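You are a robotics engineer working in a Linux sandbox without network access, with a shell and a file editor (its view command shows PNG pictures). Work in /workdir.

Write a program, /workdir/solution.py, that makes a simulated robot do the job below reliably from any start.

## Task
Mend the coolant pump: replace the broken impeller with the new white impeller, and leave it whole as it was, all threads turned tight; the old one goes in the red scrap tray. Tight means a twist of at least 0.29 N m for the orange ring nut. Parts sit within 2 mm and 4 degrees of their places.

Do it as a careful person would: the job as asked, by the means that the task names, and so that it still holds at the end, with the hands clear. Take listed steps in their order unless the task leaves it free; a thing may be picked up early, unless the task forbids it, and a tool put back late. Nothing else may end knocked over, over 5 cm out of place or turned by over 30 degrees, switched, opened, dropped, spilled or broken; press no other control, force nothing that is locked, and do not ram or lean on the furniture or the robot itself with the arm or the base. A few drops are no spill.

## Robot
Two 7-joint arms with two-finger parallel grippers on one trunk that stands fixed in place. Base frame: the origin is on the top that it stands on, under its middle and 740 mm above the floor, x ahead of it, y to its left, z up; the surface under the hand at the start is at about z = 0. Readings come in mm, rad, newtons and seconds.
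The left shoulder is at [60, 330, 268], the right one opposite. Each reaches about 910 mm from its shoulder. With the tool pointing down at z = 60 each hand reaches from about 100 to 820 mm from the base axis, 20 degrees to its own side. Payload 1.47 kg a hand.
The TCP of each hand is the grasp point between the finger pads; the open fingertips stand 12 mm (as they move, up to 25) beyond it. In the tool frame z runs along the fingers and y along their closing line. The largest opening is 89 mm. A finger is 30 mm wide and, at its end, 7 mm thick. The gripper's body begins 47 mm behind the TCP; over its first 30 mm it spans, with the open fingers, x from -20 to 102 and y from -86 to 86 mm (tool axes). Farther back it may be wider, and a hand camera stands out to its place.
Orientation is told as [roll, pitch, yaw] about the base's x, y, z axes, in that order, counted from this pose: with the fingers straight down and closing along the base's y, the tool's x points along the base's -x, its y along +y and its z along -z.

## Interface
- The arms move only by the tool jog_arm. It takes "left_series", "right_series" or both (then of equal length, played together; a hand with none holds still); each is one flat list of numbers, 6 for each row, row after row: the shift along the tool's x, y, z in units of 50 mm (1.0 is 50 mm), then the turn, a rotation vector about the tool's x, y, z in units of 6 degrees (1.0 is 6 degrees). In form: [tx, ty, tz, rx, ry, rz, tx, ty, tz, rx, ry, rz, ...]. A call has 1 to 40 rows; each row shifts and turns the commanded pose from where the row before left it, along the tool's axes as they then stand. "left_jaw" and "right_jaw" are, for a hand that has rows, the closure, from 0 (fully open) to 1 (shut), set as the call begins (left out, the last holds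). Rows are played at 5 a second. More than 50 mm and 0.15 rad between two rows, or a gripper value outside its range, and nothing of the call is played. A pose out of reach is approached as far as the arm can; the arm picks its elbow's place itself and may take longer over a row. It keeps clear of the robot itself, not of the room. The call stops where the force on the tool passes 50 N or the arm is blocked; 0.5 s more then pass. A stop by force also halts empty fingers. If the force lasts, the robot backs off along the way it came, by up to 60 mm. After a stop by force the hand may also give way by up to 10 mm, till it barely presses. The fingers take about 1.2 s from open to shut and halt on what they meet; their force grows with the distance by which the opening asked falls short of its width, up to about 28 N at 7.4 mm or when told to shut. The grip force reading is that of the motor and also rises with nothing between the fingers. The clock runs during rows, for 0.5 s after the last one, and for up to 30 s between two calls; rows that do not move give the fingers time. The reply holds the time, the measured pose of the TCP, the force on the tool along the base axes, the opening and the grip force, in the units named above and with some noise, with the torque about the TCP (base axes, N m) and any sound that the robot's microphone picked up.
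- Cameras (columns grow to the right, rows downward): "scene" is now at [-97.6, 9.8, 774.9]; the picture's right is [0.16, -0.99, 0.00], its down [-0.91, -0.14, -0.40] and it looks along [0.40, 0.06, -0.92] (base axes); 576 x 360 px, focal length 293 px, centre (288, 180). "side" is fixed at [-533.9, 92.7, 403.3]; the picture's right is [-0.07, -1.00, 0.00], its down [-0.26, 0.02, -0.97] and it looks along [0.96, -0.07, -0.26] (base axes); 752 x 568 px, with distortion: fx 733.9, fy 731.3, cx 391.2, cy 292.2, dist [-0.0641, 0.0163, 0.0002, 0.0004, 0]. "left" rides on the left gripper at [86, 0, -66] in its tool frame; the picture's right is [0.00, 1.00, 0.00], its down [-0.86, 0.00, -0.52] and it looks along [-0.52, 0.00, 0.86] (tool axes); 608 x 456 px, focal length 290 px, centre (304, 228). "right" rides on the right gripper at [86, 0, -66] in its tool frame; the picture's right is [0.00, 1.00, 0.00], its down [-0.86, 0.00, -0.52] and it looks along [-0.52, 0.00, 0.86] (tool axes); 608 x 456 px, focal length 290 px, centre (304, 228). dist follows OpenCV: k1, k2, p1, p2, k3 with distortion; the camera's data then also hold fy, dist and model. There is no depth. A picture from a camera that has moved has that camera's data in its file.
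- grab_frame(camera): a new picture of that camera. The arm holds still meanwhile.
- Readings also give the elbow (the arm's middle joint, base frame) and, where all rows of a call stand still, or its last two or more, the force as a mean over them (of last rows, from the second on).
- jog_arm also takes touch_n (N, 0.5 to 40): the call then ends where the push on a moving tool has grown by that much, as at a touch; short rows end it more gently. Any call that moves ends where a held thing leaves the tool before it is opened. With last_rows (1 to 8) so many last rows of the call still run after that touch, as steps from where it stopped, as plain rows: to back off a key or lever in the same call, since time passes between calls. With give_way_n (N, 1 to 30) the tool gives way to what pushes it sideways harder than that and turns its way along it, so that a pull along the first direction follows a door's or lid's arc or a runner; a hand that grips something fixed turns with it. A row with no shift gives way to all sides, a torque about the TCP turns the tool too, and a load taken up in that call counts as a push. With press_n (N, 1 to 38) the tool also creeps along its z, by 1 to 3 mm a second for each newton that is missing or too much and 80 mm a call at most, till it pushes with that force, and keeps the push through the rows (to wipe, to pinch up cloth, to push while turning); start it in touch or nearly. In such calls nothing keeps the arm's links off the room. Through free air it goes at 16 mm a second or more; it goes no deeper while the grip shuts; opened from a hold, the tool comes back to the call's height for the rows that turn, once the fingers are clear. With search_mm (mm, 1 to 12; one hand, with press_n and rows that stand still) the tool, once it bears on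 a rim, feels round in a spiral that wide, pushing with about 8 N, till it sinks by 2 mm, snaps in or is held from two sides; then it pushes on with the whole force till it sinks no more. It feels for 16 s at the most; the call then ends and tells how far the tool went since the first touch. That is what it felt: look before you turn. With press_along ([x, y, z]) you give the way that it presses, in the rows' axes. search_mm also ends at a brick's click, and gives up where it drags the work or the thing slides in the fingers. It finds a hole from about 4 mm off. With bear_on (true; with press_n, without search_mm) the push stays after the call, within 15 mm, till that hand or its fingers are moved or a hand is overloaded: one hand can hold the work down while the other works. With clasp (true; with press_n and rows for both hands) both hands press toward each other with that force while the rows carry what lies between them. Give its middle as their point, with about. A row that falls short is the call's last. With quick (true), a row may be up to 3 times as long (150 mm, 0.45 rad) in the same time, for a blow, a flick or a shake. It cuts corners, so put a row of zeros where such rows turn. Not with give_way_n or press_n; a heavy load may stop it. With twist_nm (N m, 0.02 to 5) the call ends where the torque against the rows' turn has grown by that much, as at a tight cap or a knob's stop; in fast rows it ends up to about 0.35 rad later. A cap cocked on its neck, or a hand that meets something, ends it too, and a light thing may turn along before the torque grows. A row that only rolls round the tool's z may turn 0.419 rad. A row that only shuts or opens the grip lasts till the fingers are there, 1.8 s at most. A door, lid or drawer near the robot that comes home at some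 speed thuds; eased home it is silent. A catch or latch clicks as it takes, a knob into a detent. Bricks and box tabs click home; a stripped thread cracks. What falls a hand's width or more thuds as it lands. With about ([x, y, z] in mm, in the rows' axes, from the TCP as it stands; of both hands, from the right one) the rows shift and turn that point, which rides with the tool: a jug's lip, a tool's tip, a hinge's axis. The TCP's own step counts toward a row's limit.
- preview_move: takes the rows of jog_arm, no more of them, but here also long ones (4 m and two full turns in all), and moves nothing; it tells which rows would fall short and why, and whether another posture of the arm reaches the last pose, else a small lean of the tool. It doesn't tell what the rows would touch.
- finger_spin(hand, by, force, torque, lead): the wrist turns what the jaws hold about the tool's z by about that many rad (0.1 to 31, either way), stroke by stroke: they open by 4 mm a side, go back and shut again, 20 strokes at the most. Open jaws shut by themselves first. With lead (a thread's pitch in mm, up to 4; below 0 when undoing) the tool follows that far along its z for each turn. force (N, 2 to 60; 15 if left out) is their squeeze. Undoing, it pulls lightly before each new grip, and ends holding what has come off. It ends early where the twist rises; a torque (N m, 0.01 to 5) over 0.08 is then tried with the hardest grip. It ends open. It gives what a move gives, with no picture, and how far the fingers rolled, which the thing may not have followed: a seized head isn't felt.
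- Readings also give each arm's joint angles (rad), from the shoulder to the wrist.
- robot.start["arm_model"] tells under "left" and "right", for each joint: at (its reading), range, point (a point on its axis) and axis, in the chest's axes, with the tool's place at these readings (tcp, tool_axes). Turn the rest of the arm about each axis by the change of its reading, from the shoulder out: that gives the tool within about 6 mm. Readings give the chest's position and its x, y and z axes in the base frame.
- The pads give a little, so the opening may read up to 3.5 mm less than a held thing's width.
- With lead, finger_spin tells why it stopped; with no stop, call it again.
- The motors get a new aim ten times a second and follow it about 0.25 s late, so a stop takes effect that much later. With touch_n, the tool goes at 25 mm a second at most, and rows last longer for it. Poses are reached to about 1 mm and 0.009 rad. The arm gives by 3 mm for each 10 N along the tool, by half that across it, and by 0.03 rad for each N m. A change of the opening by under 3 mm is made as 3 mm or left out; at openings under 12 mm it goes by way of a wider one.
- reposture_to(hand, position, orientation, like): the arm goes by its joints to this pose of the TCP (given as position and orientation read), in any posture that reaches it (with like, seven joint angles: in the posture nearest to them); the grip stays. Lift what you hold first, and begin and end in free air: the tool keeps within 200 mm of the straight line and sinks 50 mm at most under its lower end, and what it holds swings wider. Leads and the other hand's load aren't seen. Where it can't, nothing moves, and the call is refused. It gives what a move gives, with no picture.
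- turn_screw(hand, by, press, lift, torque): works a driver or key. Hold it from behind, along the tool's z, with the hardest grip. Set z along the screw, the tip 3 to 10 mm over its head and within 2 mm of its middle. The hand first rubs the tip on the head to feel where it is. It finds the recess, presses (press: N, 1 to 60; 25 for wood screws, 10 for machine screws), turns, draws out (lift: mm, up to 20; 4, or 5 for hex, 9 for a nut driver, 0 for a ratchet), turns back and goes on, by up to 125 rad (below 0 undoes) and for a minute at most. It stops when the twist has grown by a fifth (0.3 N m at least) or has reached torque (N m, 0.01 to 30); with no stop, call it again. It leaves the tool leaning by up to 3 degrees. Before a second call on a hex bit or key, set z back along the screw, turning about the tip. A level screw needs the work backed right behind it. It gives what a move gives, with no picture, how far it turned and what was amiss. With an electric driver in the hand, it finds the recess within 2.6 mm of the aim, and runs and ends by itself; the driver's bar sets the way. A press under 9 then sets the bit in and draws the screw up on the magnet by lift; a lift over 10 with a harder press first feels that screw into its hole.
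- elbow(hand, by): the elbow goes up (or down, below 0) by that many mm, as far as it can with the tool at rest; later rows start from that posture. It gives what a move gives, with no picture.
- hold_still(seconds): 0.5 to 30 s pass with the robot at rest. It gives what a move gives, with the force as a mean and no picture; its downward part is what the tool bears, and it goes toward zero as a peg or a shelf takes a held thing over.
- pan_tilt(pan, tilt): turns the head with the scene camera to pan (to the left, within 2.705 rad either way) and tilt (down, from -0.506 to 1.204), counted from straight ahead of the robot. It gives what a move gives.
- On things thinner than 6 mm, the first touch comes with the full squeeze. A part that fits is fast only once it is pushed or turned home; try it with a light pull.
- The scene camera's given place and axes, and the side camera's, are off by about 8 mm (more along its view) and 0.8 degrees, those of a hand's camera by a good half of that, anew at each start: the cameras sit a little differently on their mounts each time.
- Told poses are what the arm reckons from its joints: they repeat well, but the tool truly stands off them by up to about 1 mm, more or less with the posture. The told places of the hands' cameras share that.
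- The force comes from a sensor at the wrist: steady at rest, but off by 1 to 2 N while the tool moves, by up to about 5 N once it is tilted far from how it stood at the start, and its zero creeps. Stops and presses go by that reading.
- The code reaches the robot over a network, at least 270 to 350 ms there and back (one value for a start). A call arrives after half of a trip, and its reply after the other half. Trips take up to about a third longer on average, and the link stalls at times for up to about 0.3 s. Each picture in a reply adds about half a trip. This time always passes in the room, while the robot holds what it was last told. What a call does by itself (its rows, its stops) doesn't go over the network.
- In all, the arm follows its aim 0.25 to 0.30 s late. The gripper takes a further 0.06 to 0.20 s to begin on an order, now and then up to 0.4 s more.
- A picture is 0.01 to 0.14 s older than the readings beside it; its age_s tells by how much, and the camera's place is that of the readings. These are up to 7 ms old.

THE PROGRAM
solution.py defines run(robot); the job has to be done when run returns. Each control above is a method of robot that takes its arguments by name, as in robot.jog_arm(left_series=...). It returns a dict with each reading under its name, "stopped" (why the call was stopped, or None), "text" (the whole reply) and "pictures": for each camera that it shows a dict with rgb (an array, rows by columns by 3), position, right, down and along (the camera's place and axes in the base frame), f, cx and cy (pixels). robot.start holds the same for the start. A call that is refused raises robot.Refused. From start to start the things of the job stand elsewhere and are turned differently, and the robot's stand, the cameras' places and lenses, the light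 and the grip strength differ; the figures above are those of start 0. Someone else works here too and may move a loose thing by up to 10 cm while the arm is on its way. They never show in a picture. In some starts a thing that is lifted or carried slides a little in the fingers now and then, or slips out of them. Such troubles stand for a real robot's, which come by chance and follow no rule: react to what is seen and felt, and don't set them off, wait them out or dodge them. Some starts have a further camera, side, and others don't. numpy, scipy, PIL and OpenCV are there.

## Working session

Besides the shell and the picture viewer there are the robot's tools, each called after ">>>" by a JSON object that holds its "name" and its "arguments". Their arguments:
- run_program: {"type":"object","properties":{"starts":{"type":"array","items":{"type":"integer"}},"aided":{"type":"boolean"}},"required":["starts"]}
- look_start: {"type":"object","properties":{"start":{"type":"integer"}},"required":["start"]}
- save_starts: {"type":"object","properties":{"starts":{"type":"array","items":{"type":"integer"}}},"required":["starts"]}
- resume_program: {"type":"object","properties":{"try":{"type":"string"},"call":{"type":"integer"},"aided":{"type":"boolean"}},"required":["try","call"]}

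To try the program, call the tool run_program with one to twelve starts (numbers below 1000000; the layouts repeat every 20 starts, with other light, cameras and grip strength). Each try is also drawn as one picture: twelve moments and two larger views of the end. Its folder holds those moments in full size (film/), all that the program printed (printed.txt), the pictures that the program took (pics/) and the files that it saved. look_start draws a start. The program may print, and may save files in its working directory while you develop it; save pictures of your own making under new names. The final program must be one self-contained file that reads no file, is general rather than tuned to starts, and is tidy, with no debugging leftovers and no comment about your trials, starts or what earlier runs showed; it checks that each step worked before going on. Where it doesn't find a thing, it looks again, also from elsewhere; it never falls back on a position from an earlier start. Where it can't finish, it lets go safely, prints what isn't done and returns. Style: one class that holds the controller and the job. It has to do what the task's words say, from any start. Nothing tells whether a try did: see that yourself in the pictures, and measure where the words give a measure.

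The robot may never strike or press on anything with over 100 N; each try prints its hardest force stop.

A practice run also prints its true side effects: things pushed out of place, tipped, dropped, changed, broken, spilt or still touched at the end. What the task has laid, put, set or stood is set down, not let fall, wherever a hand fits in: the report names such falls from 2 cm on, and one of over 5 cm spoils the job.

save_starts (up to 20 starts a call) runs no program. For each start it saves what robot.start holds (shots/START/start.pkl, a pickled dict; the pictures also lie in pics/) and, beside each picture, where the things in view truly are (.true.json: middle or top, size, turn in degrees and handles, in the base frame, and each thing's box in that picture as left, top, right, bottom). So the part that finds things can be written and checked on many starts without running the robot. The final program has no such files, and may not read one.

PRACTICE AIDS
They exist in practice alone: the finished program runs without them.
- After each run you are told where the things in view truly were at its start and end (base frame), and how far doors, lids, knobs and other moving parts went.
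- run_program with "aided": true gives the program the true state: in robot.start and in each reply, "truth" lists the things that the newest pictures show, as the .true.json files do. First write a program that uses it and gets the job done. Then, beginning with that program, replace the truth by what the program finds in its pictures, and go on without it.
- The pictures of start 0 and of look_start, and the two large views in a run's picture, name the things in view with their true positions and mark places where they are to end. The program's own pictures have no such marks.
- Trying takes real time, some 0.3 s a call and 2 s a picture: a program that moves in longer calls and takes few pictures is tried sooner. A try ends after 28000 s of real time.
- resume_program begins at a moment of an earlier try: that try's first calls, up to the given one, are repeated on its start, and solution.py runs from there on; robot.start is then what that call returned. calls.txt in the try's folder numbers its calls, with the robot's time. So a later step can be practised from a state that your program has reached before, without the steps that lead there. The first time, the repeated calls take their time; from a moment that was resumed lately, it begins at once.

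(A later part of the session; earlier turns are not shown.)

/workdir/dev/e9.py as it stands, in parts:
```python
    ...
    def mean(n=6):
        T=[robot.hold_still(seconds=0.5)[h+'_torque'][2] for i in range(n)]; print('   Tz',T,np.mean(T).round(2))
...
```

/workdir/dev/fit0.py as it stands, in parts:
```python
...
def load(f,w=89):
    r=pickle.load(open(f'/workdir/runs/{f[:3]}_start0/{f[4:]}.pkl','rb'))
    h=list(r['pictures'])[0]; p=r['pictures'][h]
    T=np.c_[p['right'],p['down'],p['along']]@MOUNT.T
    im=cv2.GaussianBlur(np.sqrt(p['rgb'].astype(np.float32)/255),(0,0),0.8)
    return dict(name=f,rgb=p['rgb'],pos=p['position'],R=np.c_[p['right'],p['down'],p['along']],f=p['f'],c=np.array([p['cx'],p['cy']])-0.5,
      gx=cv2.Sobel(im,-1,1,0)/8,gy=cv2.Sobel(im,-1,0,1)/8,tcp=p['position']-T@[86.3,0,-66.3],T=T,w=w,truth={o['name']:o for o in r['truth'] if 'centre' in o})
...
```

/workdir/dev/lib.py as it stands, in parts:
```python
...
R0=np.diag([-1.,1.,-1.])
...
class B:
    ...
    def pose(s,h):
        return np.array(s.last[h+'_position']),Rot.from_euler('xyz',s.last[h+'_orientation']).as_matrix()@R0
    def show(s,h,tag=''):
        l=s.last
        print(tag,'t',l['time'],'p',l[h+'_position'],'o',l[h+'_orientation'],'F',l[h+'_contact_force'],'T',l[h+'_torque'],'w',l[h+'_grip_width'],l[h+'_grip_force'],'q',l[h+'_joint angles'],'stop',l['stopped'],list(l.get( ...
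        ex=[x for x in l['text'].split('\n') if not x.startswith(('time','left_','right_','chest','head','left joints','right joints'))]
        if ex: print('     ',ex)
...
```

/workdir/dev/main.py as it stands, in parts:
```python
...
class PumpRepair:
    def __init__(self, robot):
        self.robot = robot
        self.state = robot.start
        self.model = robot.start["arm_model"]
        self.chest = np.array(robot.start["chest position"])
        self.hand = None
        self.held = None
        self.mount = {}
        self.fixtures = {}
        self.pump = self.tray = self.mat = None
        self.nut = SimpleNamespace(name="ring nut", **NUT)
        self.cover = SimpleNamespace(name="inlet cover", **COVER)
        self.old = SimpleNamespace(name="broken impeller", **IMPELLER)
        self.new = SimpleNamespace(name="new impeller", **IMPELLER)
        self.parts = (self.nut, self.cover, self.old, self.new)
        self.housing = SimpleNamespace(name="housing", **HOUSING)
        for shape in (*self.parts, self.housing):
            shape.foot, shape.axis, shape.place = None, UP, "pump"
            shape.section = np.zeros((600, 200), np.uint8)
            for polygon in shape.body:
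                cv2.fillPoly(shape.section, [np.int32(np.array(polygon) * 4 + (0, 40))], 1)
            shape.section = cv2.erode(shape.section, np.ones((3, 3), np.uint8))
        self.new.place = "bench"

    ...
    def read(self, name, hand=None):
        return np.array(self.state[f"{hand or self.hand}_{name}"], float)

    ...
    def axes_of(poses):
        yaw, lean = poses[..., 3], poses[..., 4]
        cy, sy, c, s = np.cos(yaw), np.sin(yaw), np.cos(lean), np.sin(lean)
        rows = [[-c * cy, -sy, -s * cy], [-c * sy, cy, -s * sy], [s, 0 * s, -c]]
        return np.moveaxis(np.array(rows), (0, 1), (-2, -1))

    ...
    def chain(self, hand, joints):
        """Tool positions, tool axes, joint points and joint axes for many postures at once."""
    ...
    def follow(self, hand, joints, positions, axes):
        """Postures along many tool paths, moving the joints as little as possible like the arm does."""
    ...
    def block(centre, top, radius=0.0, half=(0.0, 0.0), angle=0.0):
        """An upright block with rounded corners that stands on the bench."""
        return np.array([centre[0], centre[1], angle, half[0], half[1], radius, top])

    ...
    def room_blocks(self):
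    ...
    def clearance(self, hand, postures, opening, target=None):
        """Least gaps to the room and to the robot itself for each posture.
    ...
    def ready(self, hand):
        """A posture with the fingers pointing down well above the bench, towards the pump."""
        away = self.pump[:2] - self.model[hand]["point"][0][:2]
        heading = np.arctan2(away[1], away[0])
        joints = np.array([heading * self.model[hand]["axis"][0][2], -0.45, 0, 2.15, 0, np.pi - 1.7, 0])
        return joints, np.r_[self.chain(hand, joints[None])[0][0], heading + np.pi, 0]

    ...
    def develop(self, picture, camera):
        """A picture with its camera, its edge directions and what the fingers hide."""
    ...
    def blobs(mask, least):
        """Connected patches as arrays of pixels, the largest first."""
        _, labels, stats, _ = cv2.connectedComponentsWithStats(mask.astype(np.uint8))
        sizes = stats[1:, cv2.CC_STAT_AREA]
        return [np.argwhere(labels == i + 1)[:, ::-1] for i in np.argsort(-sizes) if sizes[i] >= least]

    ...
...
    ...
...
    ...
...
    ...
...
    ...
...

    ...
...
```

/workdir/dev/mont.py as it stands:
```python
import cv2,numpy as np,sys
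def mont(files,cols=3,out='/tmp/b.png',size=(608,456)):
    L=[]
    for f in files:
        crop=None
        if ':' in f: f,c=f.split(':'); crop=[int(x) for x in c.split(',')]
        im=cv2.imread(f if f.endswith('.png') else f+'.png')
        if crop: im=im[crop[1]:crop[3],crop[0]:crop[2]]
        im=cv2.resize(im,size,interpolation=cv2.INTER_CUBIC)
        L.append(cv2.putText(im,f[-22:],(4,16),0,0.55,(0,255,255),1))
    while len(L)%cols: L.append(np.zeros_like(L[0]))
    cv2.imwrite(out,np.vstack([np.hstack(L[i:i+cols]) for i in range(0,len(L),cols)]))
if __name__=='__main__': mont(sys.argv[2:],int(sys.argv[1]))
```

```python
    def mid_wrist(self, goals):
        """The goals at which the wrist is near the middle of its range."""
        away = goals[0, :2] - self.model[self.hand]["point"][0][:2]
        turn = np.arctan2(away[1], away[0]) + np.pi - goals[:, 3]
        return goals[np.cos(turn) > 0.4]

    def shift_scene(self, shift):
        """Move all that the scene camera found by its error at the pump."""
        shift = shift * (1, 1, 0)
        self.pump, self.tray, self.mat = self.pump + shift, self.tray + shift, self.mat + shift[:2]
        for block in itertools.chain(*self.fixtures.values()):
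            block[:2] += shift[:2]
        for shape in (*self.parts, self.housing):
            if shape.foot is not None:
                shape.foot = shape.foot + shift

    # ------------------------------------------------------------------ finding things

    def survey(self):
        """With both arms out of the way, find the things on the bench from the head."""
        self.swing({hand: UPRIGHT for hand in HANDS})
        for pan in (0.1, 0.6, -0.4):
            self.state = self.robot.pan_tilt(pan=pan, tilt=1.15)
            if self.read_bench(self.photo("scene")):
                if pan != 0.1:
                    self.state = self.robot.pan_tilt(pan=0.1, tilt=1.15)
                return
        raise RuntimeError("the pump and the tray were not found")

    def read_bench(self, view):
        masks = self.colours(view)
        patches = self.blobs(cv2.morphologyEx(np.uint8(masks.mat), cv2.MORPH_OPEN, np.ones((5, 5))), 150)
        spots = [blob.mean(0) for blob in self.blobs(masks.orange, 18)]
        if not patches or not spots or not self.find_tray(view):
            return False
        cloth = np.vstack([self.cast(view, patch, 0)[:, :2] for patch in patches if len(patch) > len(patches[0]) / 6])
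        self.mat = cv2.convexHull(np.float32(cloth))[:, 0]
        surround = cv2.blur(np.float32(masks.mat), (61, 61))
        spots.sort(key=lambda spot: -surround[int(spot[1]), int(spot[0])])
        self.pump = self.cast(view, spots[0], NUT["seat"] + 14)[0] * (1, 1, 0)
        if cv2.pointPolygonTest(self.mat, tuple(self.pump[:2]), True) < 30:
            return False
        self.housing.foot = self.pump
        for part in (self.nut, self.cover, self.old):
            part.foot = self.pump + part.seat * UP
        along = self.unit(self.tray - self.pump)
        angle = np.arctan2(along[1], along[0])
        self.fixtures["pump"] = [self.block(self.pump, 12, 4, (48, 38), angle), self.block(self.pump, 75, 37),
                                 self.block(self.pump, 118, 29),
                                 self.block(self.pump - 45 * along, 102, 10, (15, 0), angle)]
        self.find_leaflet(view, spots[1:])
        for patch in self.blobs(masks.blue, 2500)[:1]:
            back = np.cross(along, UP) * np.sign(np.cross(along, UP) @ self.pump)
            near = np.percentile(self.cast(view, patch, 0) @ back, 0.5) - 25
            self.fixtures["panel"] = [self.block(back * (near + 500), 2000, 0, (2000, 500), angle)]
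        leads = self.leads(view)
        self.new.foot = leads[0] if leads else None
        return True

    def find_tray(self, view):
        """Match the tray's rectangle to the red in a picture."""
        ticks = np.arange(-800, 800, 4.0)
        plane = np.dstack([*np.meshgrid(ticks + 300, ticks), np.full((len(ticks),) * 2, 18.0)])
        votes = np.where(self.colours(view).red, 1, -1) * (1 - view.hidden)
        votes = self.sample(np.float32(votes), self.project(view, plane))
        x, y = np.meshgrid(*[np.arange(-112, 113, 4.0)] * 2)
        best = (0, None, None)
        for angle in np.radians(np.arange(0, 180, 5)):
            out = np.maximum(np.abs(x * np.cos(angle) + y * np.sin(angle)) - 77,
                             np.abs(y * np.cos(angle) - x * np.sin(angle)) - 57)
            pattern = np.where(out < 0, 1, np.where(out < 16, -1, 0))
            scores = cv2.filter2D(votes, -1, np.float32(pattern / np.abs(pattern).sum()))
            if scores.max() > best[0]:
                best = (scores.max(), plane.reshape(-1, 3)[scores.argmax()] * (1, 1, 0), angle)
        if best[0] < 0.45:
            return False
        _, self.tray, self.tray_angle = best
        self.fixtures["tray"] = [self.block(self.tray, 30, 5, (72, 52), self.tray_angle)]
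        return True

    def find_leaflet(self, view, spots):
        """Place the standing leaflet by the two large orange figures in its lower row."""
        figures = [self.cast(view, spot, 55)[0] * (1, 1, 0) for spot in spots]
        pairs = [(abs(np.linalg.norm(a - b) - 270), a, b) for a, b in itertools.combinations(figures, 2)]
        pairs = [pair for pair in pairs if pair[0] < 25]
        if pairs:
            _, a, b = min(pairs, key=lambda pair: pair[0])
            back = self.unit(np.cross(a - b, UP))
            back *= np.sign(back @ (a - self.pump))
            self.fixtures["leaflet"] = [
                self.block((a + b) / 2 + back * (front + 165) / 2, top, 0, ((165 - front) / 2, 218),
                           np.arctan2(back[1], back[0]))
                for front, top in ((-46, 45), (-18, 90), (10, 135), (38, 180), (66, 225), (94, 270))]
        else:
            self.fixtures["leaflet"] = [self.block(figure, 270, 120) for figure in figures]

    def leads(self, view):
        """Spots on the free bench where something small stands out, the most striking first."""
        ticks = np.arange(-480, 481, 3.0)
        plane = self.pump + np.dstack([*np.meshgrid(ticks, ticks), np.full((len(ticks),) * 2, 22.0)])
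        pixels = self.project(view, plane)
        image = self.sample(view.rgb, pixels)
        odd = np.linalg.norm(np.float32(image) - cv2.medianBlur(image, 31), axis=2)
        odd = np.minimum(odd, 40)
        score = cv2.blur(odd, (11, 11)) - 1.6 * (cv2.blur(odd, (27, 27)) * 729 - cv2.blur(odd, (19, 19)) * 361) / 368
        blocks = self.room_blocks() + self.robot_blocks()
        found = []
        peaks = (score == cv2.dilate(score, np.ones((15, 15)))) & (score > 1.5)
        for spot in plane[peaks][np.argsort(-score[peaks])]:
            line = np.c_[spot + np.outer(np.linspace(0, 0.4, 30), view.eye - spot), np.zeros(30)]
            if self.gap_to_blocks(line, blocks) > 8 and cv2.pointPolygonTest(self.mat, tuple(spot[:2]), True) > -160:
                found.append(spot * (1, 1, 0))
        return found

    def spot(self, view, part, span=12):
        """Find a part standing near its last place; True and noted if it is there."""
        free = 0.7 if part.place != "pump" else 4
        score, *start = self.search(view, part, part.foot, [part.axis], (span, span, free))
        score, foot, axis = self.settle(view, part, np.r_[start[0][:2], part.foot[2]], UP,
                                        (3, 3, free, *[free * 0.012] * 3), start=start)
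        if score > 0.35:
            part.foot, part.axis = foot, axis
        return score > 0.35

    def scan(self, view, part, centre, reach):
        """Look for a part anywhere on the bench round centre."""
        best = (0, None)
        part.foot = None
        blocks = self.room_blocks() + self.robot_blocks()
        for x, y in itertools.product(np.arange(-reach, reach + 1, 40), repeat=2):
            tile = np.array([centre[0] + x, centre[1] + y, 0])
            score, foot, _ = self.search(view, part, tile, [UP], (22, 22, 0))
            if score > best[0] and self.gap_to_blocks(np.r_[foot + UP, 5][None], blocks) > 0:
                best = (score, foot)
        if best[0] > 0.25:
            part.foot, part.axis, part.place = best[1], UP, "bench"
            if self.spot(view, part, 3):
                return True
        part.foot = None
        return False

    def look_for(self, part, centre):
        """Search from above centre with the hand camera, then from the head."""
        for attempt in range(4):
            goals = np.array([(*centre[:2], 230, yaw, 0) for yaw in self.around(self.pose()[3])])
            self.travel(goals, 10, FULL_OPENING)
            if self.scan(self.photo(), part, centre, 160):
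                return
        raise RuntimeError(f"the {part.name} was not found")

    def measure_load(self):
        """Look how the held part sits between the fingers."""
        part, view = self.held, self.photo()
        frame = view.tool_axes
        foot, axis = view.tcp + frame @ part.in_hand[0], frame @ part.in_hand[1]
        best = (-1,)
        for lean in np.radians(np.arange(-24, 25, 3)):
            turned = Rotation.from_rotvec(lean * frame[:, 1]).apply(axis)
            found = self.search(view, part, foot + part.pinch * (axis - turned), [turned], (7, 1, 9), frame)
            best = max(best, (found[0] - 0.15 * abs(lean), *found[1:]), key=lambda b: b[0])
        score, foot, axis = self.settle(view, part, *best[1:], (2, 0.7, 2, 0.005, 0.04, 0.005), frame)
        if score > 0.3:
            part.in_hand = frame.T @ (foot - view.tcp), frame.T @ axis

    # ------------------------------------------------------------------ handling parts

    def grips(self, part, foot, yaw, leans=(0, -0.27, 0.27, -0.5, 0.5)):
        """Tool poses that take a standing part, for all sides and several leans."""
        poses = np.array([(0, 0, 0, turn, lean) for turn in self.around(yaw) for lean in leans])
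        beyond = (part.pinch - part.tips - 15 * np.abs(np.sin(poses[:, 4]))) / np.cos(poses[:, 4])
        reach = self.finger_length(part.width) - beyond
        poses[:, :3] = foot + part.pinch * UP - reach[:, None] * self.axes_of(poses)[:, :, 2]
        return poses

    def holding_at(self, foot, yaws):
        """Tool poses that stand the held part upright with its foot at a place."""
        offset, axis = self.held.in_hand
        poses = np.array([(0, 0, 0, yaw, np.arctan2(axis[0], -axis[2])) for yaw in yaws])
        poses[:, :3] = foot - self.axes_of(poses) @ offset
        return poses

    def reach_for(self, part, leans=(0, -0.27, 0.27, -0.5, 0.5), turning=False):
        """Bring the open fingers round a part, following it if it has been moved."""
        for _ in range(6):
            last = part.foot
            self.raise_elbow()
            goals = self.grips(part, last, self.pose()[3], leans)
            rise = max(part.height, 53 - last[2]) - part.tips + 14
            goal = self.travel(self.mid_wrist(goals) if turning else goals, rise, part.opening)
            seen = self.spot(self.photo(), part)
            if seen and np.linalg.norm(part.foot - last) < 12:
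                goal = self.near(goal + np.r_[part.foot - last, 0, 0])
                last = part.foot
                self.move(np.r_[goal[:2], self.pose()[2], goal[3:]])
                touched = self.move(goal, step=5, touch=6)
                seen = self.spot(self.photo(), part)
                if seen and not touched and np.linalg.norm(part.foot - last) < 4:
                    self.move(self.near(goal + np.r_[part.foot - last, 0, 0]))
                    return
                self.move(self.lifted(rise))
            if not seen:
                if part.place == "pump":
                    raise RuntimeError(f"the {part.name} is not seen in the pump")
                self.look_for(part, last)
        raise RuntimeError(f"the {part.name} could not be reached")

    def near(self, pose):
        """The same pose with its yaw counted as near to the present one as can be."""
        turns = np.round((pose[3] - self.pose()[3]) / (2 * np.pi))
        return pose - (0, 0, 0, 2 * np.pi * turns, 0)

    def close_on(self, part):
        self.grip(0)
        if abs(self.read("grip_width") - part.width) > 4:
            self.grip(part.opening)
            raise RuntimeError(f"the fingers missed the {part.name}")
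        tcp, axes = self.tool()
        part.in_hand = axes.T @ (part.foot - tcp) * (1, 0, 1), self.unit(axes.T @ part.axis * (1, 0, 1))

    def lift_out(self, part):
        self.held = part
        if self.move(self.lifted(20 if part.place == "pump" else 6), step=5, touch=12):
            self.release()
            raise RuntimeError(f"the {part.name} is stuck")
        part.place = "hand"
        self.move(self.lifted(max(CRUISE - self.pose()[2], 0)), step=25)

    def release(self):
        part, self.held = self.held, None
        tcp, axes = self.tool()
        part.foot, part.axis = tcp + axes @ part.in_hand[0], axes @ part.in_hand[1]
        self.grip(part.opening)

    def lower_onto(self, foot, rise):
        """Carry the held part over a place and let it down until it touches.

        Returns how far above that place its foot has come to rest.
        """
        self.raise_elbow()
        self.travel(self.holding_at(foot, self.around(self.pose()[3])), rise)
        self.measure_load()
        goal = self.holding_at(foot, [self.pose()[3]])[0]
        for _ in range(2):
            self.move(goal + (0, 0, rise, 0, 0))
        if not self.move(goal + (0, 0, 6, 0, 0), step=5, touch=3):
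            self.move(goal - (0, 0, 4, 0, 0), step=2, touch=3)
        return self.pose()[2] - goal[2]

    def free_spots(self, part):
        """Places on the mat with room for a part and for the hand round it, the best first."""
        low, high = self.mat.min(0), self.mat.max(0)
        spots = np.array([(x, y, 0) for x in np.arange(low[0], high[0], 15) for y in np.arange(low[1], high[1], 15)
                          if cv2.pointPolygonTest(self.mat, (x, y), True) > part.radius + 8])
        balls = np.c_[spots + UP, np.zeros(len(spots))][:, None]
        room = self.gap_to_blocks(balls, self.room_blocks())
        own = self.gap_to_blocks(balls, self.robot_blocks())
        from_pump = np.linalg.norm(spots - self.pump, axis=1)
        from_base = np.linalg.norm(spots[:, :2] - self.model[self.hand]["point"][0][:2], axis=1)
        merit = (np.minimum(room, 80) + np.minimum(own, 130) - 0.15 * np.abs(from_pump - 140)
                 - np.maximum(np.abs(from_base - 420) - 130, 0))
        chosen = []
        for i in np.argsort(-merit):
            if room[i] > part.radius + 22 and all(np.linalg.norm(spots[i] - spot) > 50 for spot in chosen):
                chosen.append(spots[i])
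        return chosen

    def put(self, part, place):
        """Set the held part down on the bench, in the tray or in the pump, and check the result."""
        if place == "pump":
            foot = self.pump + (part.seat + (6 if part is self.nut else 0)) * UP
            rise = (self.cover.seat + self.cover.height if part is self.nut else 118) + 10 - foot[2]
        elif place == "tray":
            foot, rise = self.tray + 4 * UP, 45
        else:
            foot, rise = self.free_spots(part)[0], 30
        high = self.lower_onto(foot, rise)
        if abs(high) > 2.5:
            self.move(self.lifted(rise - high), step=10)
            raise RuntimeError(f"the {part.name} did not come to rest where it should")
        self.release()
        part.place, part.foot, part.axis = place, foot, UP
        self.move(self.lifted(part.height - part.tips + 10), step=15)
        if not self.spot(self.photo(), part):
            raise RuntimeError(f"the {part.name} is not seen where it was put")
        self.move(self.lifted(max(CRUISE - self.pose()[2], 0)))

    def bring(self, part, place):
        if self.held is not part:
            self.reach_for(part)
            self.close_on(part)
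            self.lift_out(part)
        self.put(part, place)

    # ------------------------------------------------------------------ the thread

    def free_turn(self, height):
        """The range of yaw through which the hand can turn over the pump from where it stands."""
        here = self.pose()
        self.wrist = here[3]
        ends = []
        for way in (-1, 1):
            path = np.tile(np.r_[self.pump[:2], height, here[3], 0], (24, 1))
            path[:, 3] += way * 0.2 * np.arange(24)
            cost = self.strain(self.hand, self.read("joint angles"), path[None], NUT["opening"], self.pump)[0]
            count = int(np.logical_and.accumulate(np.isfinite(cost)).sum()) - 1
            while count > 1 and not self.allowed(path[:count]):
                count -= 2
            ends.append(path[max(count - 1, 0), 3])
        if ends[1] - ends[0] < 1.2:
            raise RuntimeError("no room to turn the hand over the pump")
        return ends

    def roll(self, angle, pitch=0.0, guard=None):
        """Turn the hand about the upright, counter-clockwise and upwards along a thread if positive."""
        count = max(int(np.ceil(abs(angle) / 0.3)), 1)
        row = np.array([0, 0, -angle / (2 * np.pi) * pitch / 50, 0, 0, -np.degrees(angle) / 6]) / count
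        stopped = self.play(np.tile(row, (count, 1)), guard=guard)
        aim = self.wrist + angle
        self.wrist = aim - (aim - self.pose()[3]) % (2 * np.pi) if stopped and angle > 0 else aim
        if stopped and angle < 0:
            self.wrist = aim + (self.pose()[3] - aim + 0.1) % (2 * np.pi) - 0.1
        return stopped

    def regrip_nut(self, yaw):
        """Open, turn back and take the nut again."""
        self.grip(self.nut.opening)
        self.roll(yaw - self.wrist)
        self.move(self.grips(self.nut, self.nut.foot, self.pose()[3], [0])[10])
        self.close_on(self.nut)

    def unscrew(self):
        nut = self.nut
        self.reach_for(nut, [0], turning=True)
        low, high = self.free_turn(self.pose()[2])
        for _ in range(int(40 / (high - low))):
            self.regrip_nut(low)
            self.roll(high - low, PITCH)
            nut.foot = np.r_[self.pump[:2], nut.foot[2] + (high - low) / (2 * np.pi) * PITCH]
            if nut.foot[2] > nut.seat + 5.5 and not self.move(self.lifted(5), step=2, touch=5):
                self.lift_out(nut)
                return
        raise RuntimeError("the ring nut does not come off")

    def screw_on(self):
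        nut = self.nut
        self.reach_for(nut, [0], turning=True)
        low, high = self.free_turn(self.pose()[2])
        nut.foot = np.r_[self.pump[:2], nut.foot[2]]
        for _ in range(int(40 / (high - low))):
            self.regrip_nut(high)
            seated = self.roll(low - high, PITCH, {"twist_nm": 0.15})
            nut.foot = nut.foot - (high - self.wrist) / (2 * np.pi) * PITCH * UP
            if seated:
                break
        else:
            raise RuntimeError("the ring nut does not come home")
        self.regrip_nut((low + high) / 2 + 0.5)
        self.state = self.robot.finger_spin(hand=self.hand, by=2.0, lead=PITCH, force=28, torque=TIGHT)
        print(self.state["text"][-300:])
        self.grip(nut.opening)
        self.move(self.lifted(35), step=15)
        self.spot(self.photo(), nut)

    # ------------------------------------------------------------------ the job

    def mend(self):
        self.survey()
        visits = [(self.nut, self.nut.foot), (self.old, self.tray + 4 * UP), (self.new, self.new.foot)]
        self.use(self.hands_for(*visits)[0])
        self.unscrew()
        self.bring(self.nut, "bench")
        self.bring(self.cover, "bench")
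        self.bring(self.old, "tray")
        self.bring(self.new, "pump")
        self.bring(self.cover, "pump")
        self.bring(self.nut, "pump")
        self.screw_on()
        self.stow()


def run(robot):
    PumpRepair(robot).mend()
```

```text
New file created successfully at /workdir/dev/main.py
```

```bash
cd /workdir; cat > dev/t_scene.py <<'E'
import sys,time; sys.path.insert(0,'/workdir/dev')
import json,glob,pickle,numpy as np,cv2
from types import SimpleNamespace as NS
import main
np.set_printoptions(precision=1,suppress=True,linewidth=200)
def truth(i):
    T={}
    for f in glob.glob(f'/workdir/shots/{i}/pics/*.true.json'):
        for t in json.load(open(f))['things']:
            if 'centre' in t: T[t['name']]=t
    return T
def setup(i):
    s=pickle.load(open(f'/workdir/shots/{i}/start.pkl','rb')); j=main.PumpRepair(NS(start=s)); v=j.develop(s['pictures']['scene'],'scene'); return j,v,j.read_bench(v)
if __name__=='__main__':
  for i in range(20):
    T=truth(i); t=time.time(); j,v,ok=setup(i)
    if not ok: print(i,'FAIL'); continue
    c=lambda n:np.array(T[n]['centre'][:2]) if n in T else np.zeros(2)
    e=j.pump[:2]-c('orange ring nut'); j.new.foot=None; leads=j.leads(v); L=j.fixtures['leaflet'][0]; P=j.fixtures['panel'][0]
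    back=np.array([np.cos(L[2]),np.sin(L[2])]); lc=L[:2]-back*L[3]+back*102-e
    pv=np.array([-np.sin(P[2]),np.cos(P[2])])
    print(i,'pump',e,'tray',j.tray[:2]-e-c('red scrap tray'),round(np.degrees(j.tray_angle)),'leaf',lc-c('leaflet'),round((np.degrees(L[2])-T['leaflet']['yaw'])%180),'panel',round(abs((P[:2]-j.pump[:2])@pv)-500),'leads',[(l[:2]-e-c('white impeller')).round().tolist() for l in leads[:4]],round(time.time()-t,1))
E
python3 dev/t_scene.py
```

```text
0 pump [ -7.1 -10.9] tray [ 9.1 -1.1] 45 leaf [10.2  4.7] 89 panel 454 leads [[6.0, 2.0], [-189.0, 116.0], [-267.0, 89.0], [288.0, 548.0]] 0.5
1 pump [-12.5  16.6] tray [9.5 6.4] 45 leaf [16.3 12. ] 89 panel 457 leads [[-351.0, -173.0], [-342.0, -296.0], [-3.0, 4.0], [156.0, 196.0]] 0.5
2 pump [-9.2 -2.3] tray [15.2 -1.7] 45 leaf [15.4  6.5] 89 panel 460 leads [[311.0, 279.0], [-160.0, -252.0], [17.0, -6.0], [278.0, 450.0]] 0.5
3 pump [-0.9  0.4] tray [10.9  3.6] 90 leaf [14.8 -1.1] 87 panel 460 leads [[2.0, 1.0], [110.0, -203.0], [-37.0, -224.0], [-196.0, 427.0]] 0.5
4 pump [-16.1   1.4] tray [ 9.1 -2.4] 45 leaf [6.5 2.4] 89 panel 446 leads [[-240.0, -218.0], [207.0, 181.0], [-285.0, -98.0], [12.0, -8.0]] 0.5
5 pump [ 0.9 10.8] tray [ 9.1 -0.8] 90 leaf [10.8  2.3] 88 panel 461 leads [[13.0, 282.0], [13.0, -3.0], [259.0, -315.0], [-155.0, 183.0]] 0.5
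6 pump [ 4.8 -4.2] tray [ 8.2 -1.8] 45 leaf [8.2 3.7] 89 panel 452 leads [[1.0, 2.0], [-419.0, 56.0], [-239.0, 77.0], [145.0, 419.0]] 0.5
7 pump [-18.1 -11.7] tray [11.1 -2.3] 45 leaf [ 8.6 -1.7] 87 panel 456 leads [[-235.0, -162.0], [5.0, 0.0], [-406.0, -201.0], [173.0, 195.0]] 0.5
8 pump [ 5.3 11.9] tray [8.7 0.1] 90 leaf [8.9 0.2] 88 panel 454 leads [[-3.0, 5.0], [66.0, -145.0], [-240.0, -100.0], [-246.0, -154.0]] 0.5
9 pump [-16.3  -3.2] tray [ 6.3 -0.8] 90 leaf [-0.   1.6] 89 panel 454 leads [[80.0, -227.0], [5.0, -2.0], [-190.0, 43.0], [-229.0, -179.0]] 0.6
10 pump [-15.4  -1.5] tray [9.4 1.5] 45 leaf [11.8 10.6] 89 panel 456 leads [[-378.0, -76.0], [-411.0, 101.0], [-384.0, -10.0], [-3.0, -4.0]] 0.6
11 pump [-19.4 -14.5] tray [ 5.4 -5.5] 50 leaf [2.9 7.6] 90 panel 446 leads [[-135.0, -145.0], [48.0, 188.0], [318.0, 278.0], [492.0, 122.0]] 0.5
12 pump [-2.5 -3.1] tray [11.5  1.1] 45 leaf [18.8  2.1] 87 panel 462 leads [[-377.0, -169.0], [-407.0, -73.0], [94.0, 377.0], [4.0, -4.0]] 0.5
13 pump [ -7.8 -12.2] tray [ 9.8 -3.8] 45 leaf [10.5  5.3] 89 panel 456 leads [[-352.0, -103.0], [-367.0, -16.0], [-391.0, 92.0], [5.0, -1.0]] 0.6
14 pump [-10.    3.2] tray [8.  4.8] 45 leaf [ 4.6 10.7] 88 panel 453 leads [[254.0, 286.0], [8.0, 229.0], [-325.0, -266.0], [-232.0, -197.0]] 0.5
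15 pump [-7.2 -0.8] tray [9.2 2.8] 90 leaf [7.6 5. ] 88 panel 460 leads [[7.0, -3.0], [130.0, -225.0], [-143.0, 102.0], [-191.0, 453.0]] 0.5
16 pump [-13.   -3.8] tray [13.   4.8] 45 leaf [17.6 15.7] 89 panel 458 leads [[-239.0, -166.0], [-275.0, -52.0], [7.0, -1.0], [322.0, 377.0]] 0.5
17 pump [-7.2 -2.9] tray [ 5.2 -3.1] 90 leaf [ 2.7 -3. ] 89 panel 456 leads [[-27.0, -299.0], [-345.0, 367.0], [-342.0, 418.0], [-264.0, -173.0]] 0.5
18 pump [-2.4  0.4] tray [178.4 175.6] 90 leaf [11.1  8. ] 89 panel 473 leads [[4.0, -272.0], [-323.0, 412.0], [-317.0, -182.0], [7.0, 406.0]] 0.5
19 pump [-7.1  6.7] tray [9.1 7.3] 90 leaf [12.3  9.5] 88 panel 467 leads [[11.0, -4.0], [278.0, -292.0], [-55.0, 392.0], [-4.0, 155.0]] 0.5
```

```bash
cd /workdir; python3 - <<'E'
s=open('dev/main.py').read()
s=s.replace("spots = [blob.mean(0) for blob in self.blobs(masks.orange, 18)]","spots = [(blob.min(0) + blob.max(0)) / 2 for blob in self.blobs(masks.orange, 18)]")
s=s.replace('NUT["seat"] + 14)','NUT["seat"] + 6)')
open('dev/main.py','w').write(s)
E
python3 dev/t_scene.py | cut -c1-70
cat > dev/t_fake.py <<'E'
import sys,time; sys.path.insert(0,'/workdir/dev')
from t_scene import *
from scipy.spatial.transform import Rotation as Rot
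class Fake:
    def __init__(s,i):
        s.start=pickle.load(open(f'/workdir/shots/{i}/start.pkl','rb')); s.q={h:np.array(s.start[h+'_joint angles']) for h in main.HANDS}; s.w={h:89. for h in main.HANDS}; s.t=0; s.turned=0
    def reply(s,stopped=None):
        r=dict(stopped=stopped,text='',time=s.t)
        for h in main.HANDS:
            p,R,_,_=s.j.chain(h,s.q[h][None]); r[h+'_position']=p[0]; r[h+'_orientation']=Rot.from_matrix(R[0]*(-1,1,-1)).as_euler('xyz'); r[h+'_joint angles']=s.q[h]; r[h+'_grip_width']=s.w[h]
        return r
    def jog_arm(s,**k):
        for h in main.HANDS:
            if h+'_series' not in k: continue
            rows=np.reshape(k[h+'_series'],(-1,6)); assert len(rows)<=40
            assert np.linalg.norm(rows[:,:3],axis=1).max()<=1 and np.linalg.norm(rows[:,3:5],axis=1).max()*.1047<=.15
            p,R,_,_=s.j.chain(h,s.q[h][None]); p=p[0];R=R[0];P=[];A=[]
            for r in rows: p=p+R@r[:3]*50; R=R@Rot.from_rotvec(r[3:]*np.radians(6)).as_matrix(); P.append(p);A.append(R)
            Q=s.j.follow(h,s.q[h],np.array([P]),np.array([A]))[0]; s.q[h]=Q[-1]
            lo,hi=np.array(s.j.model[h]['range']).T
            if (Q<lo).any() or (Q>hi).any(): print('   LIMIT',h,Q[-1].round(2).tolist())
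            if h+'_jaw' in k: s.w[h]=max(89*(1-k[h+'_jaw']),s.width if k[h+'_jaw']==1 else 0)
        s.t+=len(rows)*.2+.9
        if 'twist_nm' in k:
            s.turned+=rows[:,5].sum()*.1047
            if s.turned>18.8: return s.reply('asked')
        return s.reply()
    def elbow(s,hand,by):
        q=s.q[hand]; p0,R0,pts,ax=s.j.chain(hand,q[None]); z0=pts[0,3,2]
        for i in range(200):
            p,R,pts,ax=s.j.chain(hand,q[None]); J=np.c_[np.cross(ax[0],p[0]-pts[0])/1000,ax[0]].T; n=np.linalg.svd(J)[2][-1]
            dz=s.j.chain(hand,(q+n*.02)[None])[2][0,3,2]-pts[0,3,2]
            if abs(dz)<.1 or pts[0,3,2]-z0>by: break
            q=s.j.follow(hand,q+n*.02*np.sign(dz),p0[None],R0[None])[0,0]
        print('   elbow',round(by),round(pts[0,3,2]-z0)); s.q[hand]=q; return s.reply()
    def preview_move(s,**k): return dict(text='')
    def pan_tilt(s,**k): return s.reply()
    def finger_spin(s,**k): return s.reply()
    def grab_frame(s,camera): return s.start
class Job(main.PumpRepair):
    def photo(s,c=None): return super().photo(c) if c else None
    def read_bench(s,v):
        ok=super().read_bench(v); s.shift_scene(np.r_[s.T['orange ring nut']['centre'][:2],0]-s.pump); s.new.foot=np.r_[s.imp,0.]
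        a=np.radians(s.T['orange ring nut']['yaw']); s.tray=s.pump-220*np.array([np.cos(a),np.sin(a),0]); s.fixtures['tray']=[s.block(s.tray,30,5,(72,52),a)]
        return ok
    def calibrate(s): s.mount[s.hand]=np.zeros(6)
    def spot(s,*a): return True
    def measure_load(s): pass
    def close_on(s,p): s.robot.width=p.width; super().close_on(p)
    def lower_onto(s,*a): super().lower_onto(*a); return 0
    def routes(s,hand,joints,start,goals,*a):
        t=time.time(); r=super().routes(hand,joints,start,goals,*a)
        print('  route',hand,goals[0,:3].round(),'n',len(r),'cost %.1f'%(r[0][0] if r else 99),np.degrees(r[0][1][-1,3:]).round() if r else '','cpu %.1f'%(time.time()-t),joints.round(1).tolist()); return r
    def free_turn(s,h): e=super().free_turn(h); print('  window',np.degrees(e).round()); return e
    def swing(s,p):
        super().swing(p); print('  swing',{h:(s.read('position',h).round().tolist(),s.read('joint angles',h).round(2).tolist()) for h in p})
if __name__=='__main__':
  for i in map(int,sys.argv[1:]):
    r=Fake(i); j=Job(r); r.j=j; j.T=truth(i); j.imp=j.T['white impeller']['centre'][:2]; print('START',i); t=time.time()
    try: j.mend()
    except RuntimeError as e: print('FAIL',e)
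    print('time',round(r.t),'cpu',round(time.time()-t))
E
python3 dev/t_fake.py 0 3
```

```text
0 pump [  1.3 -10.1] tray [ 0.7 -1.9] 45 leaf [1.7 3.9] 88 panel 448 l
1 pump [-7.6 15.9] tray [4.6 7.1] 45 leaf [11.4 13.1] 89 panel 451 lea
2 pump [2.4 0.6] tray [ 3.6 -4.6] 45 leaf [5.2 4.9] 89 panel 455 leads
3 pump [ 6.6 -0.1] tray [3.4 4.1] 90 leaf [ 6.2 -1.1] 87 panel 448 lea
4 pump [-9.6  0.7] tray [ 2.6 -1.7] 45 leaf [0.  3.3] 89 panel 441 lea
5 pump [7.  6.1] tray [3.  3.9] 90 leaf [3.9 7.3] 88 panel 454 leads [
6 pump [10.1 -3.7] tray [ 2.9 -2.3] 45 leaf [3.4 1.6] 88 panel 449 lea
7 pump [-13.  -12.4] tray [ 6.  -1.6] 45 leaf [ 5.2 -0.7] 87 panel 450
8 pump [11.9 10.4] tray [2.1 1.6] 90 leaf [1.4 1.7] 88 panel 445 leads
9 pump [-9.1 -4.3] tray [-0.9  0.3] 90 leaf [-8.   2.1] 89 panel 444 l
10 pump [-8.7  0.2] tray [ 2.7 -0.2] 45 leaf [6.8 8.7] 89 panel 452 le
11 pump [-11.6 -12. ] tray [-2.4 -8. ] 50 leaf [-4.7  5.1] 90 panel 44
12 pump [ 3.2 -3.7] tray [5.8 1.7] 45 leaf [14.4  2.4] 88 panel 455 le
13 pump [  0.7 -11.1] tray [ 1.3 -4.9] 45 leaf [2.9 5.4] 89 panel 452 
14 pump [-0.9  3.3] tray [-1.1  4.7] 45 leaf [-2.1 10.7] 89 panel 445 
15 pump [-0.1 -4.2] tray [2.1 6.2] 90 leaf [0.7 8.3] 88 panel 453 lead
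16 pump [-3.2 -1.8] tray [3.2 2.8] 45 leaf [ 7.6 12.5] 88 panel 453 le
17 pump [-1.1 -4.6] tray [-0.9 -1.4] 90 leaf [-4.3 -1. ] 89 panel 442 
18 pump [ 3.2 -0.6] tray [172.8 176.6] 90 leaf [5.1 8.5] 89 panel 464 
19 pump [-1.7  3.8] tray [ 3.7 10.2] 90 leaf [ 6.8 12.5] 88 panel 463 
START 0
  swing {'left': ([336.0, 142.0, 1034.0], [0.47, -0.25, 0.07, 0.9, 0.1, 0.6, -0.04]), 'right': ([336.0, -141.0, 1034.0], [0.02, -0.27, 0.3, 0.88, 0.43, 0.63, -0.18])}
  route left [226.  57. 136.] n 0 cost 99.0  cpu 0.1 [1.0, -0.4, 0.0, 2.2, 0.0, 1.4, 0.0]
  route left [382. 213.  66.] n 337 cost 0.2 [121.   0.] cpu 0.5 [1.0, -0.4, 0.0, 2.2, 0.0, 1.4, 0.0]
  route left [ 103. -179.   62.] n 80 cost 6.0 [211. -15.] cpu 0.5 [1.0, -0.4, 0.0, 2.2, 0.0, 1.4, 0.0]
  route right [226.  57. 136.] n 0 cost 99.0  cpu 0.6 [1.2, -0.4, 0.0, 2.2, 0.0, 1.4, 0.0]
  route right [382. 213.  66.] n 147 cost 0.2 [247.   0.] cpu 0.4 [1.2, -0.4, 0.0, 2.2, 0.0, 1.4, 0.0]
  route right [ 103. -179.   62.] n 49 cost 7.5 [247. -29.] cpu 0.5 [1.2, -0.4, 0.0, 2.2, 0.0, 1.4, 0.0]
  swing {'left': ([239.0, 35.0, 341.0], [0.68, -0.47, 0.27, 2.15, 0.12, 1.45, -0.12])}
  route left [226.  57. 136.] n 0 cost 99.0  cpu 0.0 [0.7, -0.5, 0.3, 2.1, 0.1, 1.5, -0.1]
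FAIL no clear way for this hand
time 11 cpu 3
START 3
  swing {'left': ([336.0, 141.0, 1035.0], [0.55, -0.25, 0.02, 0.89, 0.03, 0.6, -0.01]), 'right': ([336.0, -142.0, 1035.0], [1.11, -0.26, -0.27, 0.88, -0.37, 0.63, 0.16])}
  route left [170.   0. 136.] n 0 cost 99.0  cpu 0.1 [1.2, -0.4, 0.0, 2.2, 0.0, 1.4, 0.0]
  route left [170. 220.  66.] n 98 cost 3.4 [-42.  29.] cpu 0.6 [1.2, -0.4, 0.0, 2.2, 0.0, 1.4, 0.0]
  route left [ 195. -133.   62.] n 179 cost 5.8 [108. -15.] cpu 0.6 [1.2, -0.4, 0.0, 2.2, 0.0, 1.4, 0.0]
  route right [170.   0. 136.] n 0 cost 99.0  cpu 0.1 [1.2, -0.4, 0.0, 2.2, 0.0, 1.4, 0.0]
  route right [170. 220.  66.] n 186 cost 1.3 [192. -15.] cpu 0.6 [1.2, -0.4, 0.0, 2.2, 0.0, 1.4, 0.0]
  route right [ 195. -133.   62.] n 164 cost 6.3 [192. -29.] cpu 0.6 [1.2, -0.4, 0.0, 2.2, 0.0, 1.4, 0.0]
  swing {'right': ([169.0, -2.0, 341.0], [1.38, -0.45, -0.1, 2.15, -0.05, 1.44, 0.05])}
  route right [170.   0. 136.] n 0 cost 99.0  cpu 0.0 [1.4, -0.5, -0.1, 2.1, -0.0, 1.4, 0.0]
FAIL no clear way for this hand
time 11 cpu 3
```

```bash
cd /workdir; cat > /tmp/d.py <<'E'
import sys; sys.path.insert(0,'/workdir/dev')
from t_fake import *
r=Fake(0); j=Job(r); r.j=j; j.T=truth(0); j.imp=j.T['white impeller']['centre'][:2]; j.survey()
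q,s=j.ready('left'); g=j.grips(j.nut,j.nut.foot,s[3],[0])[10]; print(s,g)
path=np.linspace(s,g,8); Q=j.follow('left',q,path[None,:,:3],j.axes_of(path)[None])[0]
print(j.clearance('left',Q,78,g)); print(np.array(j.room_blocks()))
E
python3 /tmp/d.py; python3 dev/mont.py 3 shots/0/pics/000_side.png shots/3/pics/000_side.png shots/6/pics/000_side.png  shots/5/pics/000_side.png shots/11/pics/000_side.png runs/008_start0/g4s.png
```

```text
  swing {'left': ([336.0, 142.0, 1034.0], [0.47, -0.25, 0.07, 0.9, 0.1, 0.6, -0.04]), 'right': ([336.0, -141.0, 1034.0], [0.02, -0.27, 0.3, 0.88, 0.43, 0.63, -0.18])}
[239.4  34.9 340.6   2.1   0. ] [226.   57.  136.1   2.1   0. ]
(array([192.7, 163.6, 134.7, 105.9,  77.4,  49.8,  24.5,   2.9]), array([171.5, 170.8, 170.2, 163.9, 149.2, 131. , 117.1, 102.8]))
[[ 381.6  212.6   -2.4   72.    52.     5.    30. ]
 [ 226.    57.     0.8   48.    38.     4.    12. ]
 [ 226.    57.     0.     0.     0.    37.    75. ]
 [ 226.    57.     0.     0.     0.    29.   118. ]
 [ 193.8   25.6    0.8   15.     0.    10.   102. ]
 [ 594.9   57.2   -0.9  105.5  218.     0.    45. ]
 [ 603.8   46.4   -0.9   91.5  218.     0.    90. ]
 [ 612.6   35.6   -0.9   77.5  218.     0.   135. ]
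 [ 621.5   24.7   -0.9   63.5  218.     0.   180. ]
 [ 630.4   13.9   -0.9   49.5  218.     0.   225. ]
 [ 639.2    3.1   -0.9   35.5  218.     0.   270. ]
 [ 748.8 -757.8    0.8 2000.   500.     0.  2000. ]
 [ 226.    57.     0.     0.     0.    29.   129. ]
 [ 226.    57.     0.     0.     0.    24.5  155. ]
 [ 226.    57.     0.     0.     0.    19.   137. ]
 [ 103.  -179.     0.     0.     0.    19.    53. ]]
```

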